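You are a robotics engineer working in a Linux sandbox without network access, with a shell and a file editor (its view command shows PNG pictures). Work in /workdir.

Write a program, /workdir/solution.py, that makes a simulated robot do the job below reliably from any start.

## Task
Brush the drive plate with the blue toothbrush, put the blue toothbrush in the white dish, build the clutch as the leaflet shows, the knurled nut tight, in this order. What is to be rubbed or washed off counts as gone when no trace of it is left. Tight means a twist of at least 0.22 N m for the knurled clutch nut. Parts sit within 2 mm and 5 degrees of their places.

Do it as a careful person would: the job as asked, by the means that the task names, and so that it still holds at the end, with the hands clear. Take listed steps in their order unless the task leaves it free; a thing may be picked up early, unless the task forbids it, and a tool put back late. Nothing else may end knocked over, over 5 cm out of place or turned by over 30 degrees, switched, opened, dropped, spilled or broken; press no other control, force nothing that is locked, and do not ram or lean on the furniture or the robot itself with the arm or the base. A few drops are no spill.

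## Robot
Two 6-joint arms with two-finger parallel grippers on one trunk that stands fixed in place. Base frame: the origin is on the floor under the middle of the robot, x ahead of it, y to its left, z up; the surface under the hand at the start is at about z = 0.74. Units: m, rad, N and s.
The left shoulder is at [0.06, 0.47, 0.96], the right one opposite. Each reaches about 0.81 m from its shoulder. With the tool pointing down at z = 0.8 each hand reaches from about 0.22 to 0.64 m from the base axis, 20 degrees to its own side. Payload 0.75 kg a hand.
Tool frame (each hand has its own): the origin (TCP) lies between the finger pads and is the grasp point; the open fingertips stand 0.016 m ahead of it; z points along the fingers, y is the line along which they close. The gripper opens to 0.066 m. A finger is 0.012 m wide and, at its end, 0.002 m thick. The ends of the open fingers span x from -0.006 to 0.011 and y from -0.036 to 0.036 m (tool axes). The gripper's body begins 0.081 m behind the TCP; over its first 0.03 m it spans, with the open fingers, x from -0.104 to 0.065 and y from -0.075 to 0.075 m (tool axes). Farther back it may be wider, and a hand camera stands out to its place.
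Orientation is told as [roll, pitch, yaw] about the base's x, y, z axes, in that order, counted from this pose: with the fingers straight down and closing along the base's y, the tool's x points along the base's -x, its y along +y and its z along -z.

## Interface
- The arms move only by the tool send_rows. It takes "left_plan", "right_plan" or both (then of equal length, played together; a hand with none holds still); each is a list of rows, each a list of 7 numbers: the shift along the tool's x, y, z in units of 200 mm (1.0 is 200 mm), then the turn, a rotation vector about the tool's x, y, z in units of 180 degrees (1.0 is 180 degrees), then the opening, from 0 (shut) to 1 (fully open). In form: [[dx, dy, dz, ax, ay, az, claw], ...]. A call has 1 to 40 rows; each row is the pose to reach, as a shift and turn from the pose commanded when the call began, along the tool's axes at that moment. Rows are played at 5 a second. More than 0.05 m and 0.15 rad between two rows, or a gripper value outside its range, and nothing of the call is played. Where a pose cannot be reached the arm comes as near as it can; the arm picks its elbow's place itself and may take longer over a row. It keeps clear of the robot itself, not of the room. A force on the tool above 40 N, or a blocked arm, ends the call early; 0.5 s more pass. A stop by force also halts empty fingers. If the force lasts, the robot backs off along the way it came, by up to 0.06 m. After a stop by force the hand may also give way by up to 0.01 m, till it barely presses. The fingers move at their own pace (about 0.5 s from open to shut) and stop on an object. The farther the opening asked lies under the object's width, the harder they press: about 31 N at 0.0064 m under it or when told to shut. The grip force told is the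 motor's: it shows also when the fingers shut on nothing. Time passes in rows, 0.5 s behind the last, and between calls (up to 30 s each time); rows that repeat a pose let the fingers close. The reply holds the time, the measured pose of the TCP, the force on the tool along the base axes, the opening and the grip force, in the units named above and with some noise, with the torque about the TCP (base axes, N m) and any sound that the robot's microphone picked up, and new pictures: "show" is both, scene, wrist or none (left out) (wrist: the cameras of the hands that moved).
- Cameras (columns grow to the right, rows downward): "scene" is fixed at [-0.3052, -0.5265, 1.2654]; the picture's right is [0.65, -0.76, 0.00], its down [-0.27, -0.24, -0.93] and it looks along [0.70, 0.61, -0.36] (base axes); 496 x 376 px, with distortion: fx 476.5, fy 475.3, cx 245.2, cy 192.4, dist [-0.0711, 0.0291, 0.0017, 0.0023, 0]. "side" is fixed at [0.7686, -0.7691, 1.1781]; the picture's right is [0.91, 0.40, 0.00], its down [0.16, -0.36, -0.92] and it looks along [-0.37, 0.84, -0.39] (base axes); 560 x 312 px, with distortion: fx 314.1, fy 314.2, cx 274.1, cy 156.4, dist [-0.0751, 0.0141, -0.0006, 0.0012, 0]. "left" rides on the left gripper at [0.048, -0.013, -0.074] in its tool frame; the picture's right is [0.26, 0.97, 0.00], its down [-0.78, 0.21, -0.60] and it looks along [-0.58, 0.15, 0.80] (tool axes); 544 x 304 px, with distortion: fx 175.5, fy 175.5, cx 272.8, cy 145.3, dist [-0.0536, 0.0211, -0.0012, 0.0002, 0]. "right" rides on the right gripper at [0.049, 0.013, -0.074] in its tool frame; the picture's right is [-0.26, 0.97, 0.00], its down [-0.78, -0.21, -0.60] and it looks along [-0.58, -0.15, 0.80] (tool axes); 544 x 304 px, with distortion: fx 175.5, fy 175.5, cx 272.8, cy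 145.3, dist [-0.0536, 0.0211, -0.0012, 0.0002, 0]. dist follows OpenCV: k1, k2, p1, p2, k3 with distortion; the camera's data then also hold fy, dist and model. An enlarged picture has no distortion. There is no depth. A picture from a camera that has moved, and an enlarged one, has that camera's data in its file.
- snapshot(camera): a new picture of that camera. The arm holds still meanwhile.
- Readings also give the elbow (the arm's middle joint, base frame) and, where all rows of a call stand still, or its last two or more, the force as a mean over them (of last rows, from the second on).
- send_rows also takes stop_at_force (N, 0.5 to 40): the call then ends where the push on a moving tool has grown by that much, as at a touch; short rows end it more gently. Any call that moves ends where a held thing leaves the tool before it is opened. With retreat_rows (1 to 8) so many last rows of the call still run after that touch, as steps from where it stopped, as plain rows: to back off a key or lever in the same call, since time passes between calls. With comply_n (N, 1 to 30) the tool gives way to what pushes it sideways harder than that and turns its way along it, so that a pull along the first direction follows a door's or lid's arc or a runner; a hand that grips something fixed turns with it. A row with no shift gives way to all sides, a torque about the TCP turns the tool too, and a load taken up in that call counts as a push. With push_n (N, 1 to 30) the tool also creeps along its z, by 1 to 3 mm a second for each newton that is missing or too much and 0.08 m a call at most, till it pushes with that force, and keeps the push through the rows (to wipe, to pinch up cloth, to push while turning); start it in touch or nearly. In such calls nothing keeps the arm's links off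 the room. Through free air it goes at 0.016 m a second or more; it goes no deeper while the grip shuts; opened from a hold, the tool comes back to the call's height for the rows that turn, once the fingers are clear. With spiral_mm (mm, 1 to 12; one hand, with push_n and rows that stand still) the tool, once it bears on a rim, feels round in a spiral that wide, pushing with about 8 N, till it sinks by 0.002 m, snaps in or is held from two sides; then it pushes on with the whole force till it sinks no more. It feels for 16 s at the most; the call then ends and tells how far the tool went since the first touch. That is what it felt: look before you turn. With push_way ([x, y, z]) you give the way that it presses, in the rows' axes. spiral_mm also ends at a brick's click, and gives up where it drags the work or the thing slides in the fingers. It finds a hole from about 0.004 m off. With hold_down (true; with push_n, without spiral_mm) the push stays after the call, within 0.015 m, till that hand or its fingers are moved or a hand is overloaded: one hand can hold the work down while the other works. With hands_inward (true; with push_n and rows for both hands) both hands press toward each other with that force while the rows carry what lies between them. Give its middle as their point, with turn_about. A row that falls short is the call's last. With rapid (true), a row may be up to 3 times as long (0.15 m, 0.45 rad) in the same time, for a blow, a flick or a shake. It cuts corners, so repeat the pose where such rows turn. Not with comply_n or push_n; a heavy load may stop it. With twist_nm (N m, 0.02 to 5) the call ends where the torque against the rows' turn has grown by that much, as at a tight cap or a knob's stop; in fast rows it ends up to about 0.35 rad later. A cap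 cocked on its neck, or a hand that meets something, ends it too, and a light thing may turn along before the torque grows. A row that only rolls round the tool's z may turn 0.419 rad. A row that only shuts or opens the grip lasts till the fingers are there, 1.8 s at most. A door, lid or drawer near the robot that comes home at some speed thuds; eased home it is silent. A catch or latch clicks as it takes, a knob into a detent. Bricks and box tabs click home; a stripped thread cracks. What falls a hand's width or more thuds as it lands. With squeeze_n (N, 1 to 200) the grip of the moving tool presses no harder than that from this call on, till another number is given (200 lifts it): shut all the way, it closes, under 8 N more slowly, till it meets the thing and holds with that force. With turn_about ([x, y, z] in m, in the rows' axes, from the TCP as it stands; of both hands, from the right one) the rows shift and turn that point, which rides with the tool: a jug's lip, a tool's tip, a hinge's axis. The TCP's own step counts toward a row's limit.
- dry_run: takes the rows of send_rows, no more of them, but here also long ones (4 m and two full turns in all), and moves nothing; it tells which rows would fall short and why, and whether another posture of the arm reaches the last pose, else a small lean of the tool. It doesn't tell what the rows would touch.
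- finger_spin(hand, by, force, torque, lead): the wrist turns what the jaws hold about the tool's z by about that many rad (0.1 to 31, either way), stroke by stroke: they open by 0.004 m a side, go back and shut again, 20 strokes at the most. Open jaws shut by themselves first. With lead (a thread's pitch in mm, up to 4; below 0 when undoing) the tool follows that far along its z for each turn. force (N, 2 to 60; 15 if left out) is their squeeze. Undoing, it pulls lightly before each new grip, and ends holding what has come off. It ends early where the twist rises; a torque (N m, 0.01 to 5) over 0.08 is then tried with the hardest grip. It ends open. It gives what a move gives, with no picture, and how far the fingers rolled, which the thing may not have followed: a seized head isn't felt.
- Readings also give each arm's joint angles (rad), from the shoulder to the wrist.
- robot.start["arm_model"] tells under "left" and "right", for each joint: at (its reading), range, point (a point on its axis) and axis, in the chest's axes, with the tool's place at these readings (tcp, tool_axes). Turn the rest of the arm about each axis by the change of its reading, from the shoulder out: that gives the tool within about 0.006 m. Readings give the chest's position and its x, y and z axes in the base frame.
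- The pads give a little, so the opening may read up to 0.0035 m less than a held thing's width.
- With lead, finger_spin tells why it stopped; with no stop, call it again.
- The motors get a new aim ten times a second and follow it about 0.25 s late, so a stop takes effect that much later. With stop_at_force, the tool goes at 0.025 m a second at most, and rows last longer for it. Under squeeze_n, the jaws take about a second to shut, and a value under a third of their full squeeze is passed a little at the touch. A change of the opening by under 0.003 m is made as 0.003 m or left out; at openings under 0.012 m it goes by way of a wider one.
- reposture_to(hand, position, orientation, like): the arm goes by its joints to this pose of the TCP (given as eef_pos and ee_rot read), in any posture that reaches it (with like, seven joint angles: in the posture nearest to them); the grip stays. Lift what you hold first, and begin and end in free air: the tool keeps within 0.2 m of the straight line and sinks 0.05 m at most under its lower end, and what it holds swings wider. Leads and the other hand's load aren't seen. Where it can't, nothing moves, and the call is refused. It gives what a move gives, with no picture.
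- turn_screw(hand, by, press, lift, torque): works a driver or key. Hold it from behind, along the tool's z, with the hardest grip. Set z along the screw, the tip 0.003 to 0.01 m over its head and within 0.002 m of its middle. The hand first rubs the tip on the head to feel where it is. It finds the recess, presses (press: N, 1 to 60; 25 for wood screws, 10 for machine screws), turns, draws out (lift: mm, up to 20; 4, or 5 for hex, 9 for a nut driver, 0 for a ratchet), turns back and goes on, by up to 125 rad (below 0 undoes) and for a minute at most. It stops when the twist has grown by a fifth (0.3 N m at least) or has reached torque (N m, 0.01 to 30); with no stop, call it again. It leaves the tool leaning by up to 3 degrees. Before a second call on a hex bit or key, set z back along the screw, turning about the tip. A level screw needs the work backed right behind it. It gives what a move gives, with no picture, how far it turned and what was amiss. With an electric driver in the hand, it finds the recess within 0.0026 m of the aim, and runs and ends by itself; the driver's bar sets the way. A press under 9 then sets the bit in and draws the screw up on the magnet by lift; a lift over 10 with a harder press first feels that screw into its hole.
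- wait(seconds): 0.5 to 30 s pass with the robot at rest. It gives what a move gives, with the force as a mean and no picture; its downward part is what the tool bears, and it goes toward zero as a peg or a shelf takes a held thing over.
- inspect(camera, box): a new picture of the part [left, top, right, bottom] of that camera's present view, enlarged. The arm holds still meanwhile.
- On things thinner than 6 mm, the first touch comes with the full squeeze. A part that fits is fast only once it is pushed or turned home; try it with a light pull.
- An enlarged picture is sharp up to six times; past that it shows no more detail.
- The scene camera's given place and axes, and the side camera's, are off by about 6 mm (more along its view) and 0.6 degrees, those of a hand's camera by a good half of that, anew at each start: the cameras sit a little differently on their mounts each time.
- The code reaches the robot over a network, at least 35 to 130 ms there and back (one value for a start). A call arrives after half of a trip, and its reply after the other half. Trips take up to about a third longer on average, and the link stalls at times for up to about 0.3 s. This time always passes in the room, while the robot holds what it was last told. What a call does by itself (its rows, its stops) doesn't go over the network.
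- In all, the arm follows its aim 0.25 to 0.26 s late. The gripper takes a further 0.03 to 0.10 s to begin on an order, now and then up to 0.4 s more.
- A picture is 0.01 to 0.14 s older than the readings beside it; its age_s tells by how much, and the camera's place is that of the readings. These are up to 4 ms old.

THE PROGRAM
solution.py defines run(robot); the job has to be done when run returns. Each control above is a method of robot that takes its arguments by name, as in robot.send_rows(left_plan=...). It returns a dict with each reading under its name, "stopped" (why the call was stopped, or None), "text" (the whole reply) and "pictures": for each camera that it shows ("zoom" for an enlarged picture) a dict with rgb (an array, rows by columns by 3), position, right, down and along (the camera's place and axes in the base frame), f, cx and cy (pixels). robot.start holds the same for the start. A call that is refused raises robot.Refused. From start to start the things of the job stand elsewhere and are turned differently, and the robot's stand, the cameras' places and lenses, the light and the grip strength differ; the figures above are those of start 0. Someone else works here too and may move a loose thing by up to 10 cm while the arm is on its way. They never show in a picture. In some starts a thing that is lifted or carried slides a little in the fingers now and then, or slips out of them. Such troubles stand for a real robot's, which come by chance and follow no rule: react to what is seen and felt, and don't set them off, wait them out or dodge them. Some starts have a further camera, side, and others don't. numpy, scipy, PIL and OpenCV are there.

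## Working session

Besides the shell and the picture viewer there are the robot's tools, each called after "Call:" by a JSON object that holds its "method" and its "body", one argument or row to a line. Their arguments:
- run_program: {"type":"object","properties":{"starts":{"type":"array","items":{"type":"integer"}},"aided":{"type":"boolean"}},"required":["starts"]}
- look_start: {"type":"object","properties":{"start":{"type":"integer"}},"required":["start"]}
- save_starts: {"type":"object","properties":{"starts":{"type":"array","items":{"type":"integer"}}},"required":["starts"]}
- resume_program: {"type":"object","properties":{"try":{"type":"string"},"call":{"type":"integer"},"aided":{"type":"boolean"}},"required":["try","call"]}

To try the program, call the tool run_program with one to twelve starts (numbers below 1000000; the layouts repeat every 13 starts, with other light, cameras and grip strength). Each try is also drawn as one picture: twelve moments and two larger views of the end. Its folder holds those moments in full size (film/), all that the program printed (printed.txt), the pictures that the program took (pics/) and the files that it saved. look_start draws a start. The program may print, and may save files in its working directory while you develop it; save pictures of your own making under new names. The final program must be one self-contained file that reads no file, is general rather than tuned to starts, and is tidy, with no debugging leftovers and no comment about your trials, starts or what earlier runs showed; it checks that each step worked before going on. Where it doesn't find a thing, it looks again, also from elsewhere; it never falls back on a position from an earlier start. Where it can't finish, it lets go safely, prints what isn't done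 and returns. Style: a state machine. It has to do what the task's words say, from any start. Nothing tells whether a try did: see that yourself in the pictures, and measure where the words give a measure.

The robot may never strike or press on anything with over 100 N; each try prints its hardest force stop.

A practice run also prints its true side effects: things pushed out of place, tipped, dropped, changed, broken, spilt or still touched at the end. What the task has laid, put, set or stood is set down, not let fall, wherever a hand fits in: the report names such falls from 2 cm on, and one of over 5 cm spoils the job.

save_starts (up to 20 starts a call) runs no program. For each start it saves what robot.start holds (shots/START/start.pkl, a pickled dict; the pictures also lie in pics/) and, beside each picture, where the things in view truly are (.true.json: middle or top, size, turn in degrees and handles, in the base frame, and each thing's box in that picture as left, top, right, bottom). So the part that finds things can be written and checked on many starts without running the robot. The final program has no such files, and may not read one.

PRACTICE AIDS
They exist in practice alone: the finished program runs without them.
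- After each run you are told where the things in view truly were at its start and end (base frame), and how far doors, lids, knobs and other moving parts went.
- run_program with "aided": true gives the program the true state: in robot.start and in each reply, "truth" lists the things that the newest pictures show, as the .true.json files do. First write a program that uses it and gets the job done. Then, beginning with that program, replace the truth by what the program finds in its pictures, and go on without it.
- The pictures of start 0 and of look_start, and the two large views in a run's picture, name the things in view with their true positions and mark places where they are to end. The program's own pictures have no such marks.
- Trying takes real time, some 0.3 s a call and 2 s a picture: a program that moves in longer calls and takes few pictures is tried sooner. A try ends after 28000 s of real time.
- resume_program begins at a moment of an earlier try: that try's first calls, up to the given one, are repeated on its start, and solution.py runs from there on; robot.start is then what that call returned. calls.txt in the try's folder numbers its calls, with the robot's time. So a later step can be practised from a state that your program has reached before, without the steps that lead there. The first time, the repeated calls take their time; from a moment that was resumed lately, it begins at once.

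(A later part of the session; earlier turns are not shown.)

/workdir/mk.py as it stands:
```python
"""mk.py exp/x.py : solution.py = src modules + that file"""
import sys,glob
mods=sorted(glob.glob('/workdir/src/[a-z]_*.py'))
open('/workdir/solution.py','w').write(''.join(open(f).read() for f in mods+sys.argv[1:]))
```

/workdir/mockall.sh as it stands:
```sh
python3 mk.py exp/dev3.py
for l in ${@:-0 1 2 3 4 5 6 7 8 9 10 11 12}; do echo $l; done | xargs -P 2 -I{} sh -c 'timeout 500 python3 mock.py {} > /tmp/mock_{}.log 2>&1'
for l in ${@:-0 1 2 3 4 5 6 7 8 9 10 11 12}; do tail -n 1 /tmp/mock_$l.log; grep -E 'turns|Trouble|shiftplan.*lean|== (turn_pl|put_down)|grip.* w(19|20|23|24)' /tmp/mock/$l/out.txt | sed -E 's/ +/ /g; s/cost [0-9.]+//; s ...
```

View /workdir/v/a.png

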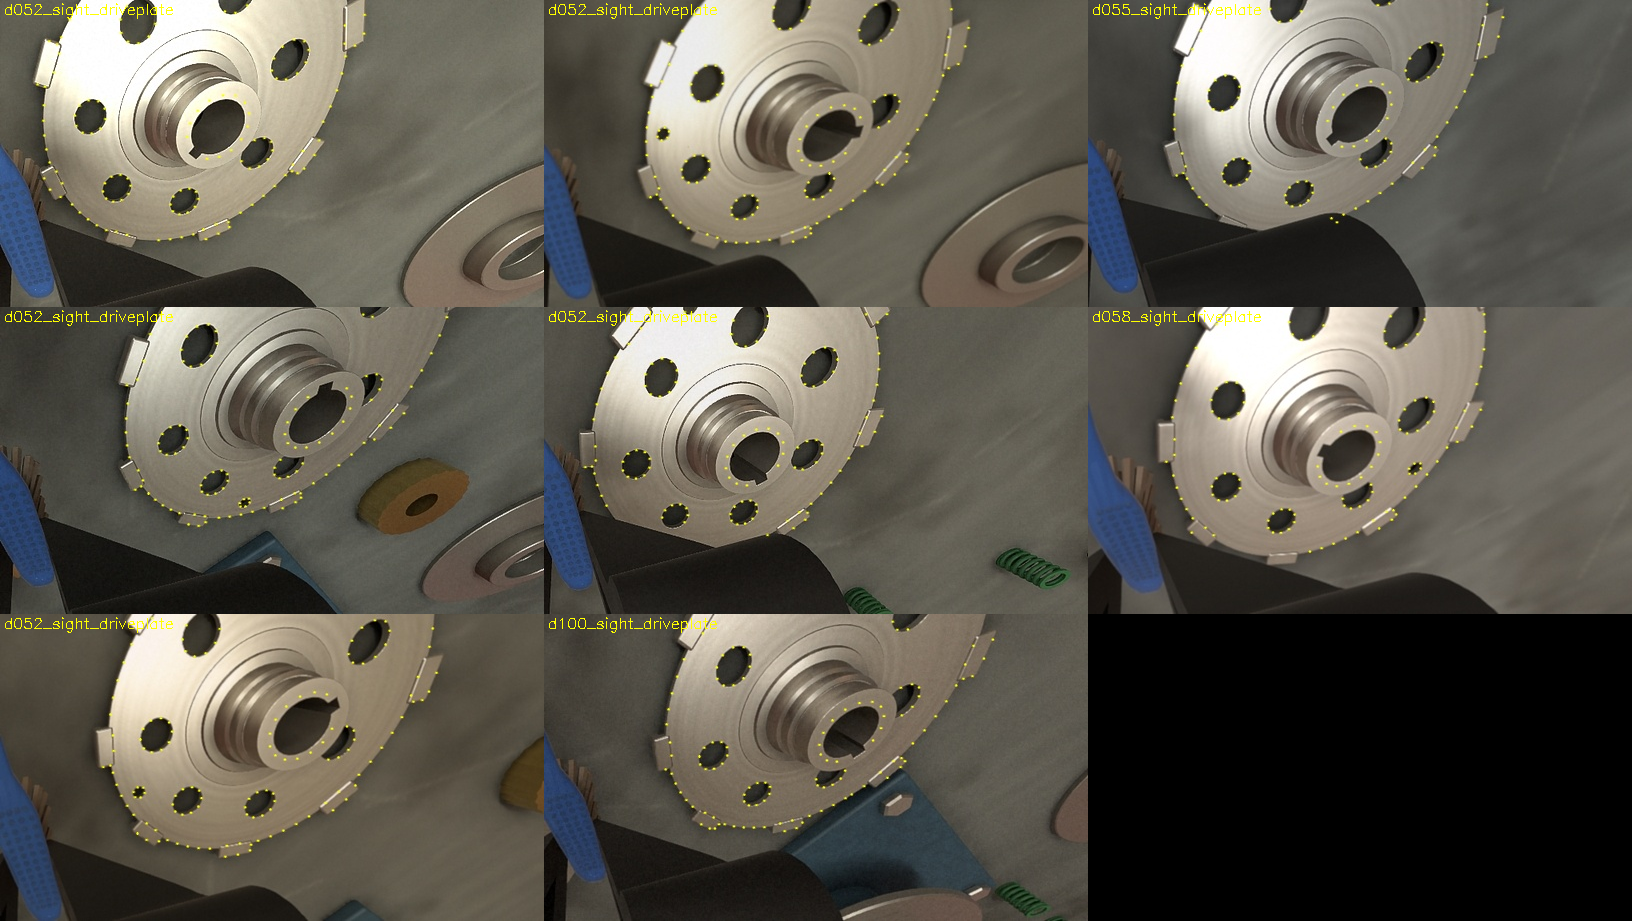

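```bash
cd /workdir && for d in runs/03[1-6]_* runs/04*; do echo "$(basename $d): $(grep -E 'Trouble|The job is done|Not done' $d/out.txt | sed 's/Trouble: the //' | uniq -c | tr -s ' ' | tr '\n' ';' | cut -c1-330)"; done; cat exp/drop.py
```

```text
031_start40:  7 spring does not go into its hole.; 1 Not done: build the clutch; tighten the nut.;
031_start42:  4 spring is out of reach.; 1 friction disc does not sit in its place.; 1 fingers missed the friction disc.; 1 The job is done.;
031_start43:  1 friction disc slipped out of the hand.; 1 friction disc is not where it was.; 1 Trouble: no friction disc is to be found.; 1 steel disc slipped out of the hand.; 1 Trouble: no friction disc is to be found.; 9 friction disc is not where it was.; 1 Not done: build the clutch; tighten the nut.;
031_start45:  1 The job is done.;
032_start53:  1 friction disc slipped out of the hand.; 1 friction disc is out of reach.; 1 fingers missed the steel disc.; 1 spring does not sit in its place.; 6 spring is out of reach.; 1 Not done: build the clutch; tighten the nut.;
032_start57:  1 The job is done.;
032_start61:  1 The job is done.;
032_start64:  1 friction disc slipped out of the hand.; 1 Trouble: no friction disc is to be found.; 1 friction disc does not sit in its place.; 5 Trouble: no friction disc is to be found.; 1 Not done: build the clutch; tighten the nut.;
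033_start54:  1 Trouble: 'function' object has no attribute 'tolist'.; 1 spring slipped out of the hand.; 2 friction disc slipped out of the hand.; 1 steel disc slipped out of the hand.; 1 drive plate slipped out of the hand.; 1 Trouble: no drive plate is to be found.; 1 spring slipped out of the hand.; 2 spring is not where it was.; 1 sprin
033_start56:  1 Trouble: 'function' object has no attribute 'tolist'.; 1 drive plate is not where it was.; 2 friction disc slipped out of the hand.; 1 steel disc slipped out of the hand.; 1 drive plate slipped out of the hand.; 8 Trouble: no drive plate is to be found.; 1 Not done: brush the drive plate; put the toothbrush in the dish; build
033_start59:  1 Trouble: 'function' object has no attribute 'tolist'.; 1 friction disc slipped out of the hand.; 1 steel disc slipped out of the hand.; 1 friction disc slipped out of the hand.; 1 drive plate slipped out of the hand.; 8 Trouble: no drive plate is to be found.; 1 Not done: brush the drive plate; put the toothbrush in the dish;
033_start62:  1 Trouble: 'function' object has no attribute 'tolist'.; 1 friction disc slipped out of the hand.; 1 steel disc slipped out of the hand.; 8 steel disc is out of reach.; 1 Not done: brush the drive plate; put the toothbrush in the dish; build the clutch; tighten the nut.;
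034_start66:  3 drive plate is not where it was.; 1 The job is done.;
034_start67:  1 steel disc does not sit in its place.; 1 fingers missed the steel disc.; 1 The job is done.;
034_start73:  3 friction disc does not go onto the hub.; 1 friction disc does not sit in its place.; 1 fingers missed the friction disc.; 1 friction disc does not sit in its place.; 1 Not done: build the clutch; tighten the nut.;
034_start77:  1 friction disc slipped out of the hand.; 1 The job is done.;
035_start65:  1 friction disc does not sit in its place.; 1 Not done: brush the drive plate; put the toothbrush in the dish; build the clutch; tighten the nut.;
035_start72:  1 steel disc does not sit in its place.; 1 jig is not where it was.; 1 steel disc does not sit in its place.; 1 jig is not where it was.; 1 steel disc does not sit in its place.; 1 jig is not where it was.; 1 steel disc does not sit in its place.; 1 Not done: brush the drive plate; put the toothbrush in the dish; build the clut
035_start75:  1 steel disc does not sit in its place.; 1 Not done: brush the drive plate; put the toothbrush in the dish; build the clutch; tighten the nut.;
035_start76:  1 Not done: brush the drive plate; put the toothbrush in the dish; build the clutch; tighten the nut.;
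036_start78:  1 drive plate is not where it was.; 1 spring cover slipped out of the hand.; 1 The job is done.;
036_start85:  1 The job is done.;
036_start88:  1 The job is done.;
036_start89:  1 toothbrush is not where it was.; 2 fingers missed the toothbrush.; 5 toothbrush is out of reach.;
040_start81:  4 spring is out of reach.; 1 steel disc does not sit in its place.; 1 fingers missed the steel disc.; 1 The job is done.;
040_start82:  1 The job is done.;
040_start84:  1 The job is done.;
040_start89:  1 The job is done.;
041_start79:  1 friction disc does not sit in its place.; 1 The job is done.;
041_start83:  1 The job is done.;
041_start86:  1 The job is done.;
041_start87:  3 drive plate is not where it was.; 1 steel disc does not sit in its place.; 1 friction disc does not go onto the hub.; 1 The job is done.;
# ---- injected drops, no brushing
import os
RNG=np.random.default_rng(int.from_bytes(os.urandom(4),'little'))
DROPS={FRICTION:[.8,2],STEEL:[.7,1],PLATE:[.7,1],SPRING:[.5,3],COVER:[.8,1],NUT:[.8,1],BRUSH:[0,0]}
SKIP_BRUSH=True
def _send_rows(s,**k):
    if getattr(s,'opening',None):
        plan=k.get('left_plan') or k['right_plan']
        for row in plan[-3:]: row[6]=s.opening
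        s.opening=None
    return s.r.send_rows(**k)
Spy.send_rows=_send_rows
PlainHand=Hand
class Hand(PlainHand):
    fuse=None
    def burden(s,w):
        super().burden(w); s.fuse=None
        if s.held and DROPS[s.held.kind][1]>0 and RNG.random()<DROPS[s.held.kind][0]: s.fuse=int(RNG.integers(4,62))
    def send(s,route,learn=None,**o):
        if s.held and s.fuse is not None and len(route)>3:
            if s.fuse<len(route)-1:
                part=list(route[:max(4,s.fuse+3)]); kind=s.held.kind; s.fuse=None; DROPS[kind][1]-=1
                if len(part)>30: super().send(part[:-8]); part=part[-8:]
                s.robot.opening=(s.width+6*MM)/OPENING; super().send(part); s.grip(0); print('  DROP',kind.name,sys._getframe(1).f_code.co_name,np.round(((s.tool@inv(s.grasp))[:3,3]-UP*TABLE)*1e3),'w%.1f'%(s.width*1e3))
                s.width=s.width*(not hasattr(s.robot.r,"truth")); return s.width>.5*s.hold.width
            s.fuse-=len(route)
        return super().send(route,learn,**o)
if SKIP_BRUSH: Dev.brush=lambda s:s.begin(s.build)
```

```bash
cd /workdir && for d in runs/031_start43 runs/032_start53 runs/032_start64 runs/034_start77 runs/036_start78; do echo $d; grep -B6 -A7 'slipped' $d/out.txt | cut -c1-150; done | head -120; sed -n 1,217p src/g_arm.py
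```

```text
runs/031_start43
  take [-0.2 -0.   0.8] [-2.3 -0.7  2.4] w35.0
  closed [2.1 0.2 1. ] [ 4.6  0.4 -1. ] w23.3
  70 hold friction disc 0.88 128 [ 1.9  0.5  0.1  0.1 -0.4 -0.2] w23.3 wide 0.88 T(535,528,49) d[ 5 -4  0] y-97/-7 t1
== fit_part t=743 cpu 28 friction disc
  place t10 h -13 s0.490
   TEXT stopped in row 6 (left hand): the held thing left the tool; the commanded pose is now the measured one
Trouble: the friction disc slipped out of the hand.
== recover t=746 cpu 28 
== take_part t=749 cpu 28 friction disc
  71 sight friction disc 0.24 56 [-24.4  30.7  -3.2   0.7   3.7  15.5]  T(547,491,13) d[-12 -13   0] y-96/0 t12
== search t=751 cpu 29 
  73 sight friction disc 0.50 129 [ 2.8 -1.4 -1.9  3.6  2.8 -6. ]  T(547,491,13) d[ 5 -3  1] y-96/-6 t12
  cost 0.4  grip left t10 h  41 s0.494 w24 
  74 sight friction disc 0.41 81 [-0.8  0.2 -6.   3.   2.2 -0.6]  T(547,491,13) d[ 4 -3 -3] y-96/-7 t12
--
  take [ 0.9 -1.1  1. ] [-4.2  5.1  3.1] w34.1
  closed [ 1.7 -2.3  2.2] [-4.8  5.2  1.1] w22.2
  110 hold steel disc 0.85 175 [ 0.1 -0.8  1.6 -0.6 -0.3  1.2] w22.2 wide 0.85 T(554,-18,43) d[ 4 -4  0] y-92/29 t0
== fit_part t=1002 cpu 36 steel disc
  place t49 h  96 s0.515
   TEXT stopped in row 10 (left hand): the held thing left the tool; the commanded pose is now the measured one
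Trouble: the steel disc slipped out of the hand.
== recover t=1005 cpu 36 
== take_part t=1008 cpu 36 steel disc
  111 sight steel disc 0.96 301 [ -7.6 -29.9  -5.5  -5.8   9.5 -10.7]  T(549,53,10) d[ 4 -4  1] y-70/49 t11
  cost 4.3== shift t=1013 cpu 37 
  shiftplan left steel disc c inf False cpu 0
  shiftplan right steel disc c inf False cpu 0
  grip left t29 h -28 s0.552 w20 
runs/032_start53
  69 hold friction disc 0.86 126 [-0.2  0.2 -0.   0.2 -0.1 -0. ] w23.0 wide 0.86 T(619,70,66) d[-1 -2  0] y-89/0 t5
  70 sight jig 0.83 78 [-0.7 -0.   0.3 -0.3  0.4 -0.4]  
  disc [ 0.65 -0.23  1.19] yaw -0.1 dip 5.0 [ 0.6 -1.4  1. ]
  disc [ 0.01 -0.47  1.13] yaw 0.2 dip 5.0 [ 0.6 -1.3  1.5]
  disc [ 0.64 -0.02  2.96] yaw 0.4 dip 5.0 [-1.8  1.   2.6]
   TEXT stopped in row 5 (left hand): the held thing left the tool; the commanded pose is now the measured one
Trouble: the friction disc slipped out of the hand.
== recover t=814 cpu 49 
== take_part t=818 cpu 49 friction disc
  71 sight friction disc 0.58 110 [ 0.4 -7.4  2.7  6.3 -5.4 -6.3]  T(616,63,55) d[ 2 -3 -4] y-94/-7 t9
  cost inf== shift t=822 cpu 50 
  shiftplan left friction disc c inf False cpu 0
  shiftplan right friction disc c inf False cpu 0
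Trouble: the friction disc is out of reach.
runs/032_start64
  closed [ 0.3 -1.1 -0.1] [4.6 0.5 0.4] w23.4
  77 hold friction disc 0.96 163 [ 0.3 -0.4 -0.2  0.2  0.  -0.2] w23.4 wide 0.95 T(576,571,46) d[-1  4  0] y-80/11 t1
== fit_part t=1000 cpu 68 friction disc
  place t10 h -12 s0.481
  78 hold friction disc 0.94 159 [-0.2 -0.6  0.4 -0.   0.2  0.1] w23.4 wide 0.94 T(522,222,117) d[2 4 0] y-135/-45 t1
   TEXT stopped in row 6 (left hand): the held thing left the tool; the commanded pose is now the measured one
Trouble: the friction disc slipped out of the hand.
== recover t=1013 cpu 69 
== take_part t=1016 cpu 69 friction disc
  79 sight friction disc 0.20 42 [ 1.  -5.  -1.3  1.6  3.3  7.1]  T(503,222,54) d[16 -1 -6] y-130/-38 t11
== search t=1020 cpu 70 
Trouble: no friction disc is to be found.
== recover t=1149 cpu 73 
== take_part t=1149 cpu 73 friction disc
runs/034_start77
== fit_part t=982 cpu 74 friction disc
  place t10 h -12 s0.482
  85 hold friction disc 0.91 152 [ 0.1  0.2 -1.4 -1.1 -3.4  0. ] w23.2 wide 0.91 T(522,220,117) d[2 3 0] y-135/-45 t4
  86 hold friction disc 0.94 159 [ 0.3  0.1  0.1 -0.1 -0.2 -0. ] w23.2 wide 0.94 T(519,219,66) d[3 4 0] y-135/-45 t3
  87 sight jig 0.87 89 [ 0.   0.1 -0.4 -0.1  0.1 -0.2]  
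   TEXT stopped in row 5 (left hand): the held thing left the tool; the commanded pose is now the measured one
Trouble: the friction disc slipped out of the hand.
== recover t=1004 cpu 76 
== take_part t=1007 cpu 76 friction disc
  88 sight friction disc 0.91 204 [-17.7  -4.5  -6.1   7.3 -25.    3.2]  T(503,229,56) d[3 4 0] y-132/-42 t5
  cost 4.2== shift t=1010 cpu 80 
  shiftplan left friction disc c inf False cpu 0
  shiftplan right friction disc c inf False cpu 0
  grip left t 3 h  27 s0.478 w24 flush
runs/036_start78
  take [-0.8 -0.6 -0.2] [ 1.4 -0.9  2.9] w58.0
  closed [-1.1 -0.4 -0.7] [-1.7 -0.3  4. ] w38.2
  166 hold spring cover 0.80 167 [-0.6  0.8 -0.3 -0.3  0.   0. ] w38.2 wide 0.80 T(434,395,45) d[ 0 -1  0] y140/0 t0
== fit_part t=1495 cpu 73 spring cover
  place t 0 h  -2 s0.534
   TEXT stopped in row 13 (left hand): the held thing left the tool; the commanded pose is now the measured one
Trouble: the spring cover slipped out of the hand.
== recover t=1499 cpu 73 
== take_part t=1502 cpu 73 spring cover
  167 sight spring cover 0.34 80 [-23.2  15.7 -24.4   0.3  13.7   0.3]  T(480,342,6) d[-5 -6 34] y145/-6 t0
  168 sight spring cover 0.31 83 [-26.3  10.8 -26.5  -4.3   9.4   0.2]  T(480,342,6) d[ -9 -10  32] y145/-7 t0
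  169 sight spring cover 0.27 60 [-24.5  24.9 -21.2   5.6  17.    0.6]  T(480,342,6) d[-5  3 37] y145/-5 t0
== search t=1514 cpu 77 
  171 sight spring cover 0.97 255 [ 0.5 -0.7  0.2 -0.2  0.  -0. ]  T(480,342,6) d[0 0 1] y145/0 t0

# ----------------------------------------------------------------------------- the arms

class Arm:
    """One arm: its readings, the errors found in them, and its moves.

    Poses are true ones. `errors` holds the joints' offsets (6), the base's shift and
    tilt (5) and the camera's place on its mount (6).
    """

    ERROR_SPREAD = np.r_[np.array([1.2, 1, 1, 4, 1.5, 4]) * DEG, np.array([3, 3, 4]) * MM,
                         np.full(2, 0.3 * DEG), np.array([4, 4, 7]) * MM, np.full(3, 0.4 * DEG)]
    PLAY = np.array([0.07, 0.85, 0.3, 0.1, 0.15, 0.1]) * DEG      # lag of each joint by friction
    SAG = np.array([0, -0.7, 0.1, 0, -0.2, 0]) * DEG              # and by the arm's weight
    RUN_UP = np.array([0.35, 0.3, 0.4, 0.5, 0.5, 0.5]) * DEG
    GIVE = 0.32 * DEG           # of the shoulder, for each newton in the hand
    STRETCH = 0.594             # the farthest that the wrist goes from the shoulder
    REACH = 0.745               # and the farthest that a slanting hand takes things from
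    TOUCH = 4.0                 # friction alone reads as less upward force than this

    def __init__(self, robot, name):
        self.robot, self.name = robot, name
        start = robot.start
        self.chain = Chain(start["arm_model"][name], np.array(start["chest position"]).round(2))
        self.lens = start["pictures"][name]
        self.read(start)
        self.told_mount = inv(self.told) @ View(self.lens).told
        self.errors = np.zeros(len(self.ERROR_SPREAD))
        self.claw = min(1.0, self.width / OPENING + 0.01)
        self.lag = np.c_[self.SAG, self.PLAY]           # per joint: steady part, part by direction
        self.lag_doubt = np.array([np.diag([0.5 * DEG, 0.25 * p]) ** 2 for p in self.PLAY])
        self.side = np.zeros(6)                         # which way each joint last went
        self.aim, self.goal = self.told, self.q

    def read(self, reply):
        axes = Rotation.from_euler("xyz", reply[self.name + "_ee_rot"]).as_matrix() @ FINGERS_DOWN
        self.told = pose(reply[self.name + "_eef_pos"], axes)
        self.q = self.chain.inverse(self.told)
        self.width = reply[self.name + "_width"]
        self.force = np.array(reply[self.name + "_wrist_force"])
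        self.torque = np.array(reply[self.name + "_torque"])
        self.reply = reply

    def says(self, words):
        return words in self.reply["text"]

    # -- the calibrated model

    @property
    def base(self):
        foot = self.chain.shoulder
        return pose(foot) @ nudge(np.r_[self.errors[6:11], 0]) @ pose(-foot)

    @property
    def mount(self):
        return self.told_mount @ nudge(self.errors[11:])

    def tool_at(self, q):
        return self.base @ self.chain.forward(q + self.errors[:6])[0]

    @property
    def tool(self):
        return self.tool_at(self.q)

    def joints_for(self, T):
        return self.chain.inverse(inv(self.base) @ T) - self.errors[:6]

    def camera_at(self, q):
        """The camera's pose, and its twist about the origin per joint angle and per error."""
        T, points, axes = self.chain.forward(q + self.errors[:6])
        camera = self.base @ T @ self.mount
        by_joint = np.c_[np.cross(points, axes), axes].T
        by_base = carry(pose(self.chain.shoulder))[:, :5]
        return camera, by_joint, np.c_[by_joint, by_base, carry(camera)]

    def strain(self, T, twist=1.7):
        """How awkward a pose is for the arm; infinite if it is out of reach or twists the forearm too far."""
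        told = inv(self.base) @ T
        stretch = self.chain.stretch(told)
        if not 0.17 < stretch < self.STRETCH:
            return np.inf
        q = self.chain.inverse(told) - self.errors[:6]
        low, high = self.chain.limits.T
        if np.any((q < low + 0.05) | (q > high - 0.05)) or q[4] < 0.3 or abs(q[3]) > twist:
            return np.inf
        return (max(0, (stretch - 0.56) / 0.034) ** 2 + max(0, (0.8 - q[4]) / 0.4) ** 2
                + 0.5 * q[3] ** 2 + 0.1 * q[5] ** 2)

    # -- moves

    def send(self, route, learn=None, **options):
        """Play joint angles as rows, each led by the lag that its joints will have."""
        aims, last, pace = [], self.aim, 3 if options.get("rapid") else 1
        for q in route:
            self.side = np.clip(self.side + (q - self.goal) / (0.06 * DEG), -1, 1)
            self.goal = q
            aim = self.chain.forward(q + self.lag[:, 0] + self.lag[:, 1] * self.side)[0]
            step = step_of(inv(last) @ aim)
            count = 1 + int(max(length(step[:3]) / 0.048, length(step[3:]) / 0.145) / pace)
            aims += [last @ nudge(step * (k + 1) / count) for k in range(count)]
            last = aim
        rows = []
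        for aim in aims:
            step = step_of(inv(self.aim) @ aim)
            rows.append([*(step[:3] / 0.2).tolist(), *(step[3:] / np.pi).tolist(), self.claw])
            if len(rows) == 40 or length(step[3:]) > 2.5 or aim is aims[-1]:
                self.read(self.robot.send_rows(**{self.name + "_plan": rows}, **options))
                self.aim, rows = aim, []
                if self.reply["stopped"] or self.says("commanded pose is now") or self.says("out of reach"):
                    self.resume()
                    return False
        if learn is not None and self.force[2] < self.TOUCH:
            self.learn(learn)
        return True

    def resume(self):
        """Take up from the readings after the robot has moved the arm by itself."""
        self.side, self.goal, self.aim = np.zeros(6), self.q, self.told
        self.lag_doubt[:, 0, 0] += (0.3 * self.PLAY) ** 2

    def learn(self, travel):
        """Correct the joints' lags by how far they came to rest from their goal."""
        for j, miss in enumerate(self.goal - self.q):
            doubt, h = self.lag_doubt[j], np.array([1.0, self.side[j]])
            doubt[0, 0] += (0.1 * DEG) ** 2 * (0.5 + 10 * travel)
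            gain = doubt @ h / (h @ doubt @ h + (0.13 * DEG) ** 2)
            self.lag[j] += gain * np.clip(miss, -2 * DEG, 2 * DEG)
            doubt -= np.outer(gain, h @ doubt)
        play = np.clip(self.lag[:, 1], self.PLAY - 0.1 * DEG, 1.5 * self.PLAY)
        self.lag = np.c_[self.lag[:, 0] + (self.lag[:, 1] - play) * self.side, play]

    def burden(self, weight):
        """Allow for the shoulder's sag under a weight that is taken up or, below 0, put off."""
        self.lag[1, 0] -= weight * self.GIVE
        self.lag_doubt[1, 0, 0] += (0.5 * weight * self.GIVE) ** 2

    def line(self, T, step, start=None):
        """Joint angles along a straight line of the tool."""
        start = self.tool_at(self.goal) if start is None else start
        shift, turn = T[:3, 3] - start[:3, 3], rotvec(T @ inv(start))
        count = int(np.ceil(max(length(shift) / step, length(turn) / 0.13, 1)))
        return [self.joints_for(pose(start[:3, 3] + shift * t, rot(turn * t) @ start[:3, :3]))
                for t in np.arange(1, count + 1) / count]

    def sweep(self, q):
        """Joint angles along a straight line of the joints."""
        change = q - self.goal
        count = int(np.ceil(max(np.abs(change) @ [0.65, 0.65, 0.4, 0.2, 0.2, 0] / 0.035,
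                                length(change) / 0.12, 1)))
        return list(self.goal + np.outer(np.arange(1, count + 1) / count, change))

    def slide(self, T, step, **options):
        route = self.line(T, step)
        return self.send(route + route[-1:], **options)

    def stroke(self, T, height, free=False):
        """Come down on a pose from above. The joints stick, so each takes a run-up and arrives
        from a known side. A stroke that touches nothing teaches how far they lag."""
        heights = np.r_[np.linspace(height, 2.5 * MM, 1 + int(height / (4 * MM))), 1 * MM, 0, 0]
        down = [self.joints_for(shifted(T, UP * z)) for z in heights]
        start = down[0] - np.where(down[-1] >= down[0], 1, -1) * self.RUN_UP
        route = self.line(shifted(T, UP * height), 8 * MM)[:-1] + [start, start] + down
        return self.send(route, learn=0.1 if free else None)

    def miss(self, T, point=TIP):
        """By what a point of the hand is off from where it would be at this pose."""
        return move(self.tool, point) - move(T, point)

    def poise(self, T, point=TIP, within=0.7 * MM):
        """Repeat strokes in free air until they end close to the pose."""
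        for _ in range(4):
            if not self.stroke(T, 9 * MM, free=True):
                return False
            if length(self.miss(T, point)) < within:
                break
        return True

    def ease(self):
        """Take the strain off the shoulder, which would else creep on or keep pressing."""
        self.side[1] *= 0.4
        self.goal = np.r_[self.goal[0], self.q[1], self.goal[2:]]

    def raised(self, T, lift):
        """The pose that much higher, drawn in as far as the arm's reach demands."""
        inward = unit(np.r_[(self.chain.shoulder - T[:3, 3])[:2], 0])
        for pull in np.arange(0, 0.2, 0.003):
            high = shifted(T, UP * lift + inward * pull)
            if self.chain.stretch(inv(self.base) @ high) < self.STRETCH + 3 * MM:
                break
        return high

    def grip(self, width, rows=4, **options):
        self.claw = float(np.clip(width / OPENING, 0, 1))
        return self.send([self.goal] * rows, **options)

    def bearing(self, point):
        """The direction from the shoulder to a point."""
        return np.arctan2(*(point - self.chain.shoulder)[1::-1])

    # -- pictures

    def look(self, points=None, margin=0.1, zoom=6.0):
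        """A picture from the hand's camera, enlarged round points given in the camera's frame."""
        size = np.array(self.lens["rgb"].shape[1::-1], float)
        low, span = np.zeros(2), size
        if points is not None:
            xy = points[:, :2] / np.maximum(points[:, 2:], 0.02)
            square = np.minimum(np.sum(xy ** 2, 1, keepdims=True), 3)
            xy *= 1 + self.lens["dist"][0] * square + self.lens["dist"][1] * square ** 2
            pixels = np.clip(xy * self.lens["f"] + [self.lens["cx"], self.lens["cy"]], 0, size)
            span = size * np.clip(np.max(np.ptp(pixels, axis=0) / size) * (1 + margin), 1 / zoom, 1)
            low = np.clip((pixels.min(0) + pixels.max(0) - span) / 2, 0, size - span)
        box = [int(v) for v in np.round(np.r_[low, low + span])]
        view = View(self.robot.inspect(camera=self.name, box=box)["pictures"]["zoom"])
        view.q = self.chain.inverse(view.told @ inv(self.told_mount))
        return view
```

```bash
cd /workdir && sed -i 's/^DROPS=.*/DROPS={FRICTION:[.4,1],STEEL:[.4,1],PLATE:[.5,1],SPRING:[.45,3],COVER:[.7,1],NUT:[.9,1],BRUSH:[0,0]}/' exp/drop.py && ./mockall.sh 0 1 5 9 2>&1 | grep -E '^[0-9]+ time|Trouble' | cut -c1-200; python3 mk.py exp/dev3.py exp/drop.py; cp -r src bak/src_ctx18b
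```

```text
0 time 1310 calls 560 pics 155 The job is done.
1 time 1573 calls 686 pics 170 The job is done.
5 time 1389 calls 583 pics 161 The job is done.
9 time 1436 calls 600 pics 166 The job is done.
```

Call:
{"method": "run_program", "body": {
  "starts": [91,93,98,101],
  "aided": true
}}

```text
start 91: the program ran to its end; ended at 910 s after 422 calls; force stops 0; side effects: none; picture: runs/042_start91/film.png
truly, at the start (base frame, m): blue toothbrush middle [0.425, -0.091, 0.755], turned -1.0 degrees; drive plate middle [0.376, 0.01, 0.757], turned 92.0 degrees; brush dish top [0.516, -0.233, 0.744], turned -61.0 degrees; friction disc middle [0.624, 0.383, 0.756], turned -93.0 degrees; steel disc middle [0.602, 0.032, 0.755], turned -97.0 degrees; friction disc middle [0.5, 0.594, 0.756], turned -87.0 degrees; clutch spring middle [0.588, 0.644, 0.751], turned 51.0 degrees; clutch spring middle [0.304, 0.544, 0.751], turned 44.0 degrees; clutch spring middle [0.342, 0.492, 0.751], turned 169.0 degrees; clutch spring middle [0.517, 0.097, 0.751], turned 39.0 degrees; clutch spring middle [0.529, 0.368, 0.751], turned -132.0 degrees; clutch spring middle [0.641, 0.242, 0.751], turned 62.0 degrees; clutch spring middle [0.585, 0.112, 0.751], turned -40.0 degrees; spring cover middle [0.434, 0.395, 0.746], turned 138.0 degrees; knurled clutch nut middle [0.382, 0.213, 0.747], turned 6.0 degrees; brush rest middle [0.404, -0.091, 0.748], turned 0.0 degrees
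truly, at the end (base frame, m): blue toothbrush middle [0.425, -0.091, 0.755], turned -1.0 degrees; drive plate middle [0.52, 0.22, 0.809], turned -90.0 degrees; brush dish top [0.516, -0.233, 0.744], turned -61.0 degrees; friction disc middle [0.52, 0.22, 0.788], turned -137.0 degrees; steel disc middle [0.52, 0.22, 0.791], turned -31.0 degrees; friction disc middle [0.52, 0.22, 0.793], turned -136.0 degrees; clutch spring middle [0.588, 0.644, 0.751], turned 51.0 degrees; clutch spring middle [0.304, 0.544, 0.751], turned 44.0 degrees; clutch spring middle [0.342, 0.492, 0.751], turned 169.0 degrees; clutch spring middle [0.514, 0.18, 0.804], turned 118.0 degrees; clutch spring middle [0.529, 0.368, 0.751], turned -132.0 degrees; clutch spring middle [0.55, 0.217, 0.804], turned -117.0 degrees; clutch spring middle [0.558, 0.226, 0.806], turned -86.0 degrees; spring cover middle [0.434, 0.395, 0.746], turned 138.0 degrees; knurled clutch nut middle [0.382, 0.213, 0.747], turned 6.0 degrees; wooden rest middle [0.602, 0.032, 0.747], turned -97.0 degrees

start 93: the program ran to its end; ended at 1254 s after 505 calls; force stops 0; side effects: none; picture: runs/042_start93/film.png
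truly, at the start (base frame, m): blue toothbrush middle [0.462, -0.114, 0.755], turned -8.0 degrees; drive plate middle [0.371, 0.003, 0.757], turned -89.0 degrees; brush dish top [0.495, -0.28, 0.744], turned -87.0 degrees; friction disc middle [0.54, 0.347, 0.756], turned -101.0 degrees; steel disc middle [0.545, -0.008, 0.755], turned -91.0 degrees; friction disc middle [0.557, 0.535, 0.756], turned -97.0 degrees; clutch spring middle [0.316, 0.532, 0.751], turned 36.0 degrees; clutch spring middle [0.382, 0.439, 0.751], turned 0.0 degrees; clutch spring middle [0.549, 0.113, 0.751], turned -105.0 degrees; clutch spring middle [0.286, 0.372, 0.751], turned -103.0 degrees; clutch spring middle [0.434, 0.36, 0.751], turned 1.0 degrees; clutch spring middle [0.38, 0.307, 0.751], turned -161.0 degrees; clutch spring middle [0.36, 0.647, 0.751], turned -68.0 degrees; spring cover middle [0.283, 0.278, 0.746], turned -120.0 degrees; knurled clutch nut middle [0.275, 0.128, 0.747], turned 34.0 degrees; brush rest middle [0.441, -0.111, 0.748], turned -8.0 degrees
truly, at the end (base frame, m): blue toothbrush middle [0.462, -0.114, 0.755], turned -8.0 degrees; drive plate middle [0.47, 0.171, 0.809], turned -89.0 degrees; brush dish top [0.495, -0.28, 0.744], turned -87.0 degrees; friction disc middle [0.47, 0.17, 0.793], turned -135.0 degrees; steel disc middle [0.47, 0.17, 0.791], turned 151.0 degrees; friction disc middle [0.47, 0.17, 0.788], turned -135.0 degrees; clutch spring middle [0.316, 0.532, 0.751], turned 36.0 degrees; clutch spring middle [0.382, 0.439, 0.751], turned 0.0 degrees; clutch spring middle [0.439, 0.149, 0.806], turned 98.0 degrees; clutch spring middle [0.286, 0.372, 0.751], turned -103.0 degrees; clutch spring middle [0.468, 0.132, 0.806],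 turned -29.0 degrees; clutch spring middle [0.479, 0.208, 0.804], turned 61.0 degrees; clutch spring middle [0.36, 0.647, 0.751], turned -68.0 degrees; spring cover middle [0.283, 0.278, 0.746], turned -120.0 degrees; knurled clutch nut middle [0.275, 0.128, 0.747], turned 34.0 degrees; brush rest middle [0.441, -0.111, 0.748], turned -8.0 degrees

start 98: the program ran to its end; ended at 862 s after 260 calls; force stops 0; side effects: none; picture: runs/042_start98/film.png
truly, at the start (base frame, m): blue toothbrush middle [0.438, -0.199, 0.755], turned -2.0 degrees; drive plate middle [0.358, -0.05, 0.757], turned 122.0 degrees; brush dish top [0.439, -0.312, 0.744], turned -78.0 degrees; friction disc middle [0.583, 0.262, 0.756], turned -92.0 degrees; steel disc middle [0.556, -0.103, 0.755], turned -84.0 degrees; friction disc middle [0.551, 0.5, 0.756], turned -71.0 degrees; clutch spring middle [0.662, 0.23, 0.751], turned -114.0 degrees; clutch spring middle [0.533, 0.373, 0.751], turned 74.0 degrees; clutch spring middle [0.373, 0.439, 0.751], turned -143.0 degrees; clutch spring middle [0.435, 0.417, 0.751], turned 108.0 degrees; clutch spring middle [0.684, 0.355, 0.751], turned -84.0 degrees; clutch spring middle [0.352, 0.5, 0.751], turned 101.0 degrees; clutch spring middle [0.403, 0.455, 0.751], turned 3.0 degrees; spring cover middle [0.432, 0.319, 0.746], turned -56.0 degrees; knurled clutch nut middle [0.636, 0.151, 0.747], turned -5.0 degrees; brush rest middle [0.416, -0.198, 0.748], turned -2.0 degrees
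truly, at the end (base frame, m): blue toothbrush middle [0.438, -0.199, 0.755], turned -2.0 degrees; drive plate middle [0.358, -0.05, 0.757], turned 122.0 degrees; brush dish top [0.439, -0.312, 0.744], turned -78.0 degrees; friction disc middle [0.432, 0.142, 0.767], turned -146.0 degrees; steel disc middle [0.556, -0.103, 0.755], turned -84.0 degrees; friction disc middle [0.551, 0.5, 0.756], turned -71.0 degrees; clutch spring middle [0.662, 0.23, 0.751], turned -114.0 degrees; clutch spring middle [0.533, 0.373, 0.751], turned 74.0 degrees; clutch spring middle [0.373, 0.439, 0.751], turned -143.0 degrees; clutch spring middle [0.435, 0.417, 0.751], turned 108.0 degrees; clutch spring middle [0.684, 0.355, 0.751], turned -84.0 degrees; clutch spring middle [0.352, 0.5, 0.751], turned 101.0 degrees; clutch spring middle [0.403, 0.455, 0.751], turned 3.0 degrees; spring cover middle [0.432, 0.319, 0.746], turned -56.0 degrees; knurled clutch nut middle [0.636, 0.151, 0.747], turned -5.0 degrees; brush rest middle [0.416, -0.198, 0.748], turned -2.0 degrees

start 101: the program ran to its end; ended at 928 s after 352 calls; force stops 0; side effects: none; picture: runs/042_start101/film.png
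truly, at the start (base frame, m): blue toothbrush middle [0.355, -0.188, 0.755], turned -2.0 degrees; drive plate middle [0.337, -0.042, 0.757], turned -31.0 degrees; brush dish top [0.404, -0.291, 0.744], turned -87.0 degrees; friction disc middle [0.549, 0.277, 0.756], turned -75.0 degrees; steel disc middle [0.571, -0.051, 0.755], turned -111.0 degrees; friction disc middle [0.456, 0.501, 0.756], turned -68.0 degrees; clutch spring middle [0.573, 0.46, 0.751], turned 26.0 degrees; clutch spring middle [0.359, 0.258, 0.751], turned 105.0 degrees; clutch spring middle [0.284, 0.461, 0.751], turned 134.0 degrees; clutch spring middle [0.406, 0.237, 0.751], turned 169.0 degrees; clutch spring middle [0.268, 0.529, 0.751], turned -136.0 degrees; clutch spring middle [0.622, 0.508, 0.751], turned 22.0 degrees; clutch spring middle [0.435, 0.215, 0.751], turned 108.0 degrees; spring cover middle [0.307, 0.122, 0.746], turned -62.0 degrees; knurled clutch nut middle [0.317, 0.316, 0.747], turned -3.0 degrees; brush rest middle [0.334, -0.187, 0.748], turned -2.0 degrees
truly, at the end (base frame, m): blue toothbrush middle [0.355, -0.188, 0.755], turned -2.0 degrees; drive plate middle [0.47, 0.12, 0.809], turned -88.0 degrees; brush dish top [0.404, -0.291, 0.744], turned -87.0 degrees; friction disc middle [0.47, 0.12, 0.788], turned -138.0 degrees; steel disc middle [0.47, 0.12, 0.791], turned -30.0 degrees; friction disc middle [0.47, 0.121, 0.793], turned -139.0 degrees; clutch spring middle [0.432, 0.125, 0.807], turned -33.0 degrees; clutch spring middle [0.359, 0.258, 0.751], turned 105.0 degrees; clutch spring middle [0.284, 0.461, 0.751], turned 134.0 degrees; clutch spring middle [0.406, 0.237, 0.751], turned 169.0 degrees; clutch spring middle [0.268, 0.529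, 0.751], turned -136.0 degrees; clutch spring middle [0.439, 0.097, 0.806], turned -25.0 degrees; clutch spring middle [0.462, 0.149, 0.804], turned 60.0 degrees; spring cover middle [0.307, 0.122, 0.746], turned -62.0 degrees; knurled clutch nut middle [0.317, 0.316, 0.747], turned -3.0 degrees; wooden rest middle [0.549, 0.278, 0.747], turned -75.0 degrees
```

```bash
cd /workdir && for d in runs/042_*; do echo "== $(basename $d)"; grep -E 'Trouble|DROP|The job is done|Not done' $d/out.txt | sed 's/Trouble: the //' | uniq -c | tr -s ' ' | tr '\n' ';' | cut -c1-700; echo; done; grep -A22 -m1 'DROP spring' runs/042_start91/out.txt | cut -c1-150; tail -n 60 runs/042_start91/out.txt | head -40 | cut -c1-150
```

```text
== 042_start101
 1 DROP friction disc travel [471. 122. 111.] w0.0; 1 friction disc slipped out of the hand.; 1 DROP drive plate travel [473. 116. 123.] w0.0; 1 drive plate slipped out of the hand.; 1 DROP spring stroke [456. 154. 66.] w0.0; 1 spring slipped out of the hand.; 1 fingers missed the spring.; 2 spring is out of reach.; 5 spring is not where it was.;

== 042_start91
 1 DROP friction disc stroke [520. 221. 70.] w0.0; 1 friction disc slipped out of the hand.; 1 DROP drive plate travel [482. 146. 128.] w0.0; 1 drive plate slipped out of the hand.; 3 drive plate does not go home.; 1 DROP spring stroke [551. 194. 71.] w0.0; 1 spring slipped out of the hand.; 3 spring is not where it was.; 1 DROP spring travel [533. 217. 132.] w0.0; 1 spring slipped out of the hand.; 2 spring is not where it was.;

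== 042_start93
 1 DROP steel disc stroke [468. 168. 68.] w0.0; 1 steel disc slipped out of the hand.; 1 DROP drive plate stroke [470. 167. 109.] w0.0; 1 drive plate slipped out of the hand.; 1 DROP spring stroke [438. 146. 62.] w10.1; 1 spring slipped out of the hand.; 1 DROP spring stroke [487. 204. 64.] w10.3; 1 spring slipped out of the hand.; 1 DROP spring stroke [487. 205. 61.] w0.0; 1 spring slipped out of the hand.; 1 spring is out of reach.; 1 Trouble: no spring is to be found.; 1 spring is out of reach.; 1 Trouble: no spring is to be found.; 1 spring is out of reach.; 1 Trouble: no spring is to be found.;

== 042_start98
 1 friction disc slipped out of the hand.; 3 Trouble: no friction disc is to be found.;

  DROP spring stroke [551. 194.  71.] w0.0
Trouble: the spring slipped out of the hand.
== recover t=776 cpu 52 
== take_part t=779 cpu 52 spring
  96 sight spring 0.58 36 [  8.5 -18.2  -9.    0.5   3.   -0.5]  T(541,200,64) d[ 19 -24  -4] y49/-1 t89
  97 sight spring 0.81 65 [-4.9 19.7 -6.9  0.5 -1.   0. ]  T(541,200,64) d[ -6 -19   5] y49/111 t89
  cost 1.3  grip left t35 h -39 s0.468 w10 
  98 sight spring 0.00 0 [  3.1 -11.6  12.1  -1.7  -2.2  -1. ]  T(541,200,64) d[ 0 -4  2] y49/93 t89
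Trouble: the spring is not where it was.
== recover t=793 cpu 53 
== take_part t=795 cpu 53 spring
  99 sight spring 0.70 56 [-7.2  9.5  5.9  5.1 -2.7 -0. ]  T(541,200,64) d[-16 -17  13] y49/108 t89
  100 sight spring 0.84 66 [-0.   0.4 -0.1 -1.5 -0.6  0. ]  T(541,200,64) d[ -7 -20   5] y49/111 t89
  cost 3.3  grip left t35 h -37 s0.465 w10 
  101 sight spring 0.36 5 [  1.7 -12.4  13.   -1.4   0.2   0.1]  T(541,200,64) d[ 0 -3  4] y49/113 t89
Trouble: the spring is not where it was.
== recover t=811 cpu 54 
== take_part t=812 cpu 54 spring
  102 sight spring 0.51 42 [-4.7  5.1  5.3 -5.4 -3.4  0. ]  T(541,200,64) d[-14 -17  10] y49/113 t89
  103 sight spring 0.70 56 [ 0.5 -1.9  0.5 -0.3 -8.8 -0.1]  T(541,200,64) d[ -5 -19   6] y49/111 t89
  104 sight spring 0.54 43 [ 0.5 13.3 20.6  0.3 -4.5 -0. ]  T(541,200,64) d[-27  -6   6] y49/111 t89
== search t=827 cpu 54 
  106 sight spring 0.34 20 [-19.9  17.7  -0.    0.    0.    0.5]  T(558,226,66) d[ 16  25 -55] y-86/1 t0
  shiftplan right spring c inf False cpu 0
  grip left t35 h  32 s0.507 w10 
  112 sight spring 0.93 27 [-0.1 -0.4  0.3  1.1  0.  -0. ]  T(532,95,6) d[2 1 0] y82/8 t90
  take [-0.5  0.3  0.6] [-2.7  2.9  1.8] w25.9
  closed [0.7 0.4 0.7] [-3.3  3.3  2. ] w10.1
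  113 hold spring 0.87 45 [-0.2  0.2 -1.6  0.2  0.2  0.1] w10.1 wide 0.88 T(533,95,40) d[2 1 0] y82/-48 t90
== fit_part t=875 cpu 56 spring
  place t55 h  84 s0.542
  DROP spring travel [533. 217. 132.] w0.0
Trouble: the spring slipped out of the hand.
== recover t=880 cpu 56 
== take_part t=883 cpu 56 spring
  114 sight spring 0.82 66 [  8.2  26.1 -35.3   7.1   8.7  -0.1]  T(514,180,64) d[-15  11  34] y118/-111 t76
  cost 1.4  grip left t45 h -84 s0.523 w10 
  115 sight spring 0.09 4 [-3.2 -9.8 17.  -0.9 -0.5 -0.4]  T(514,180,64) d[ 1 23 35] y118/-108 t76
Trouble: the spring is not where it was.
== recover t=892 cpu 57 
== take_part t=894 cpu 57 spring
  116 sight spring 0.60 26 [-5.1 30.5 25.6 -3.5  2.6 -0.2]  T(514,180,64) d[-33  48  35] y118/-111 t76
  117 sight spring 0.77 33 [ -2.4 -17.3   5.5   4.6  -4.2  -0. ]  T(514,180,64) d[ 4  9 37] y118/-104 t76
  cost 1.4  grip left t40 h -89 s0.552 w10 
  118 sight spring 0.31 27 [ 2.8  3.   5.3 -0.5  1.5  0. ]  T(514,180,64) d[ 3 15 33] y118/-108 t76
Trouble: the spring is not where it was.
Traceback (most recent call last):
  File "solution.py", line 2179, in run
    state = state and state()
                      ~~~~~^^
  File "solution.py", line 2729, in g
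    print('\n=='[name not in('rub','inspect_plate'):],name,'t=%.0f'%max(h.reply['time'] for h in s.hands),'cpu %.0f'%time.process_time(),s.step[0].nam
                                                                                                                                                      
  File "solution.py", line 2470, in take_part
    self.take(hand, part, grip)
    ~~~~~~~~~^^^^^^^^^^^^^^^^^^
  File "solution.py", line 2125, in take
    self.use(hand).take(thing, grip)
    ~~~~~~~~~~~~~~~~~~~^^^^^^^^^^^^^
  File "solution.py", line 2714, in take
    print('  grip',s.name,desc(s,thing.T@grip.T),'w%.0f'%(grip.width*1e3),'flush'*grip.flush); super().take(thing,grip)
                                                                                               ~~~~~~~~~~~~^^^^^^^^^^^^
  File "solution.py", line 1946, in take
```

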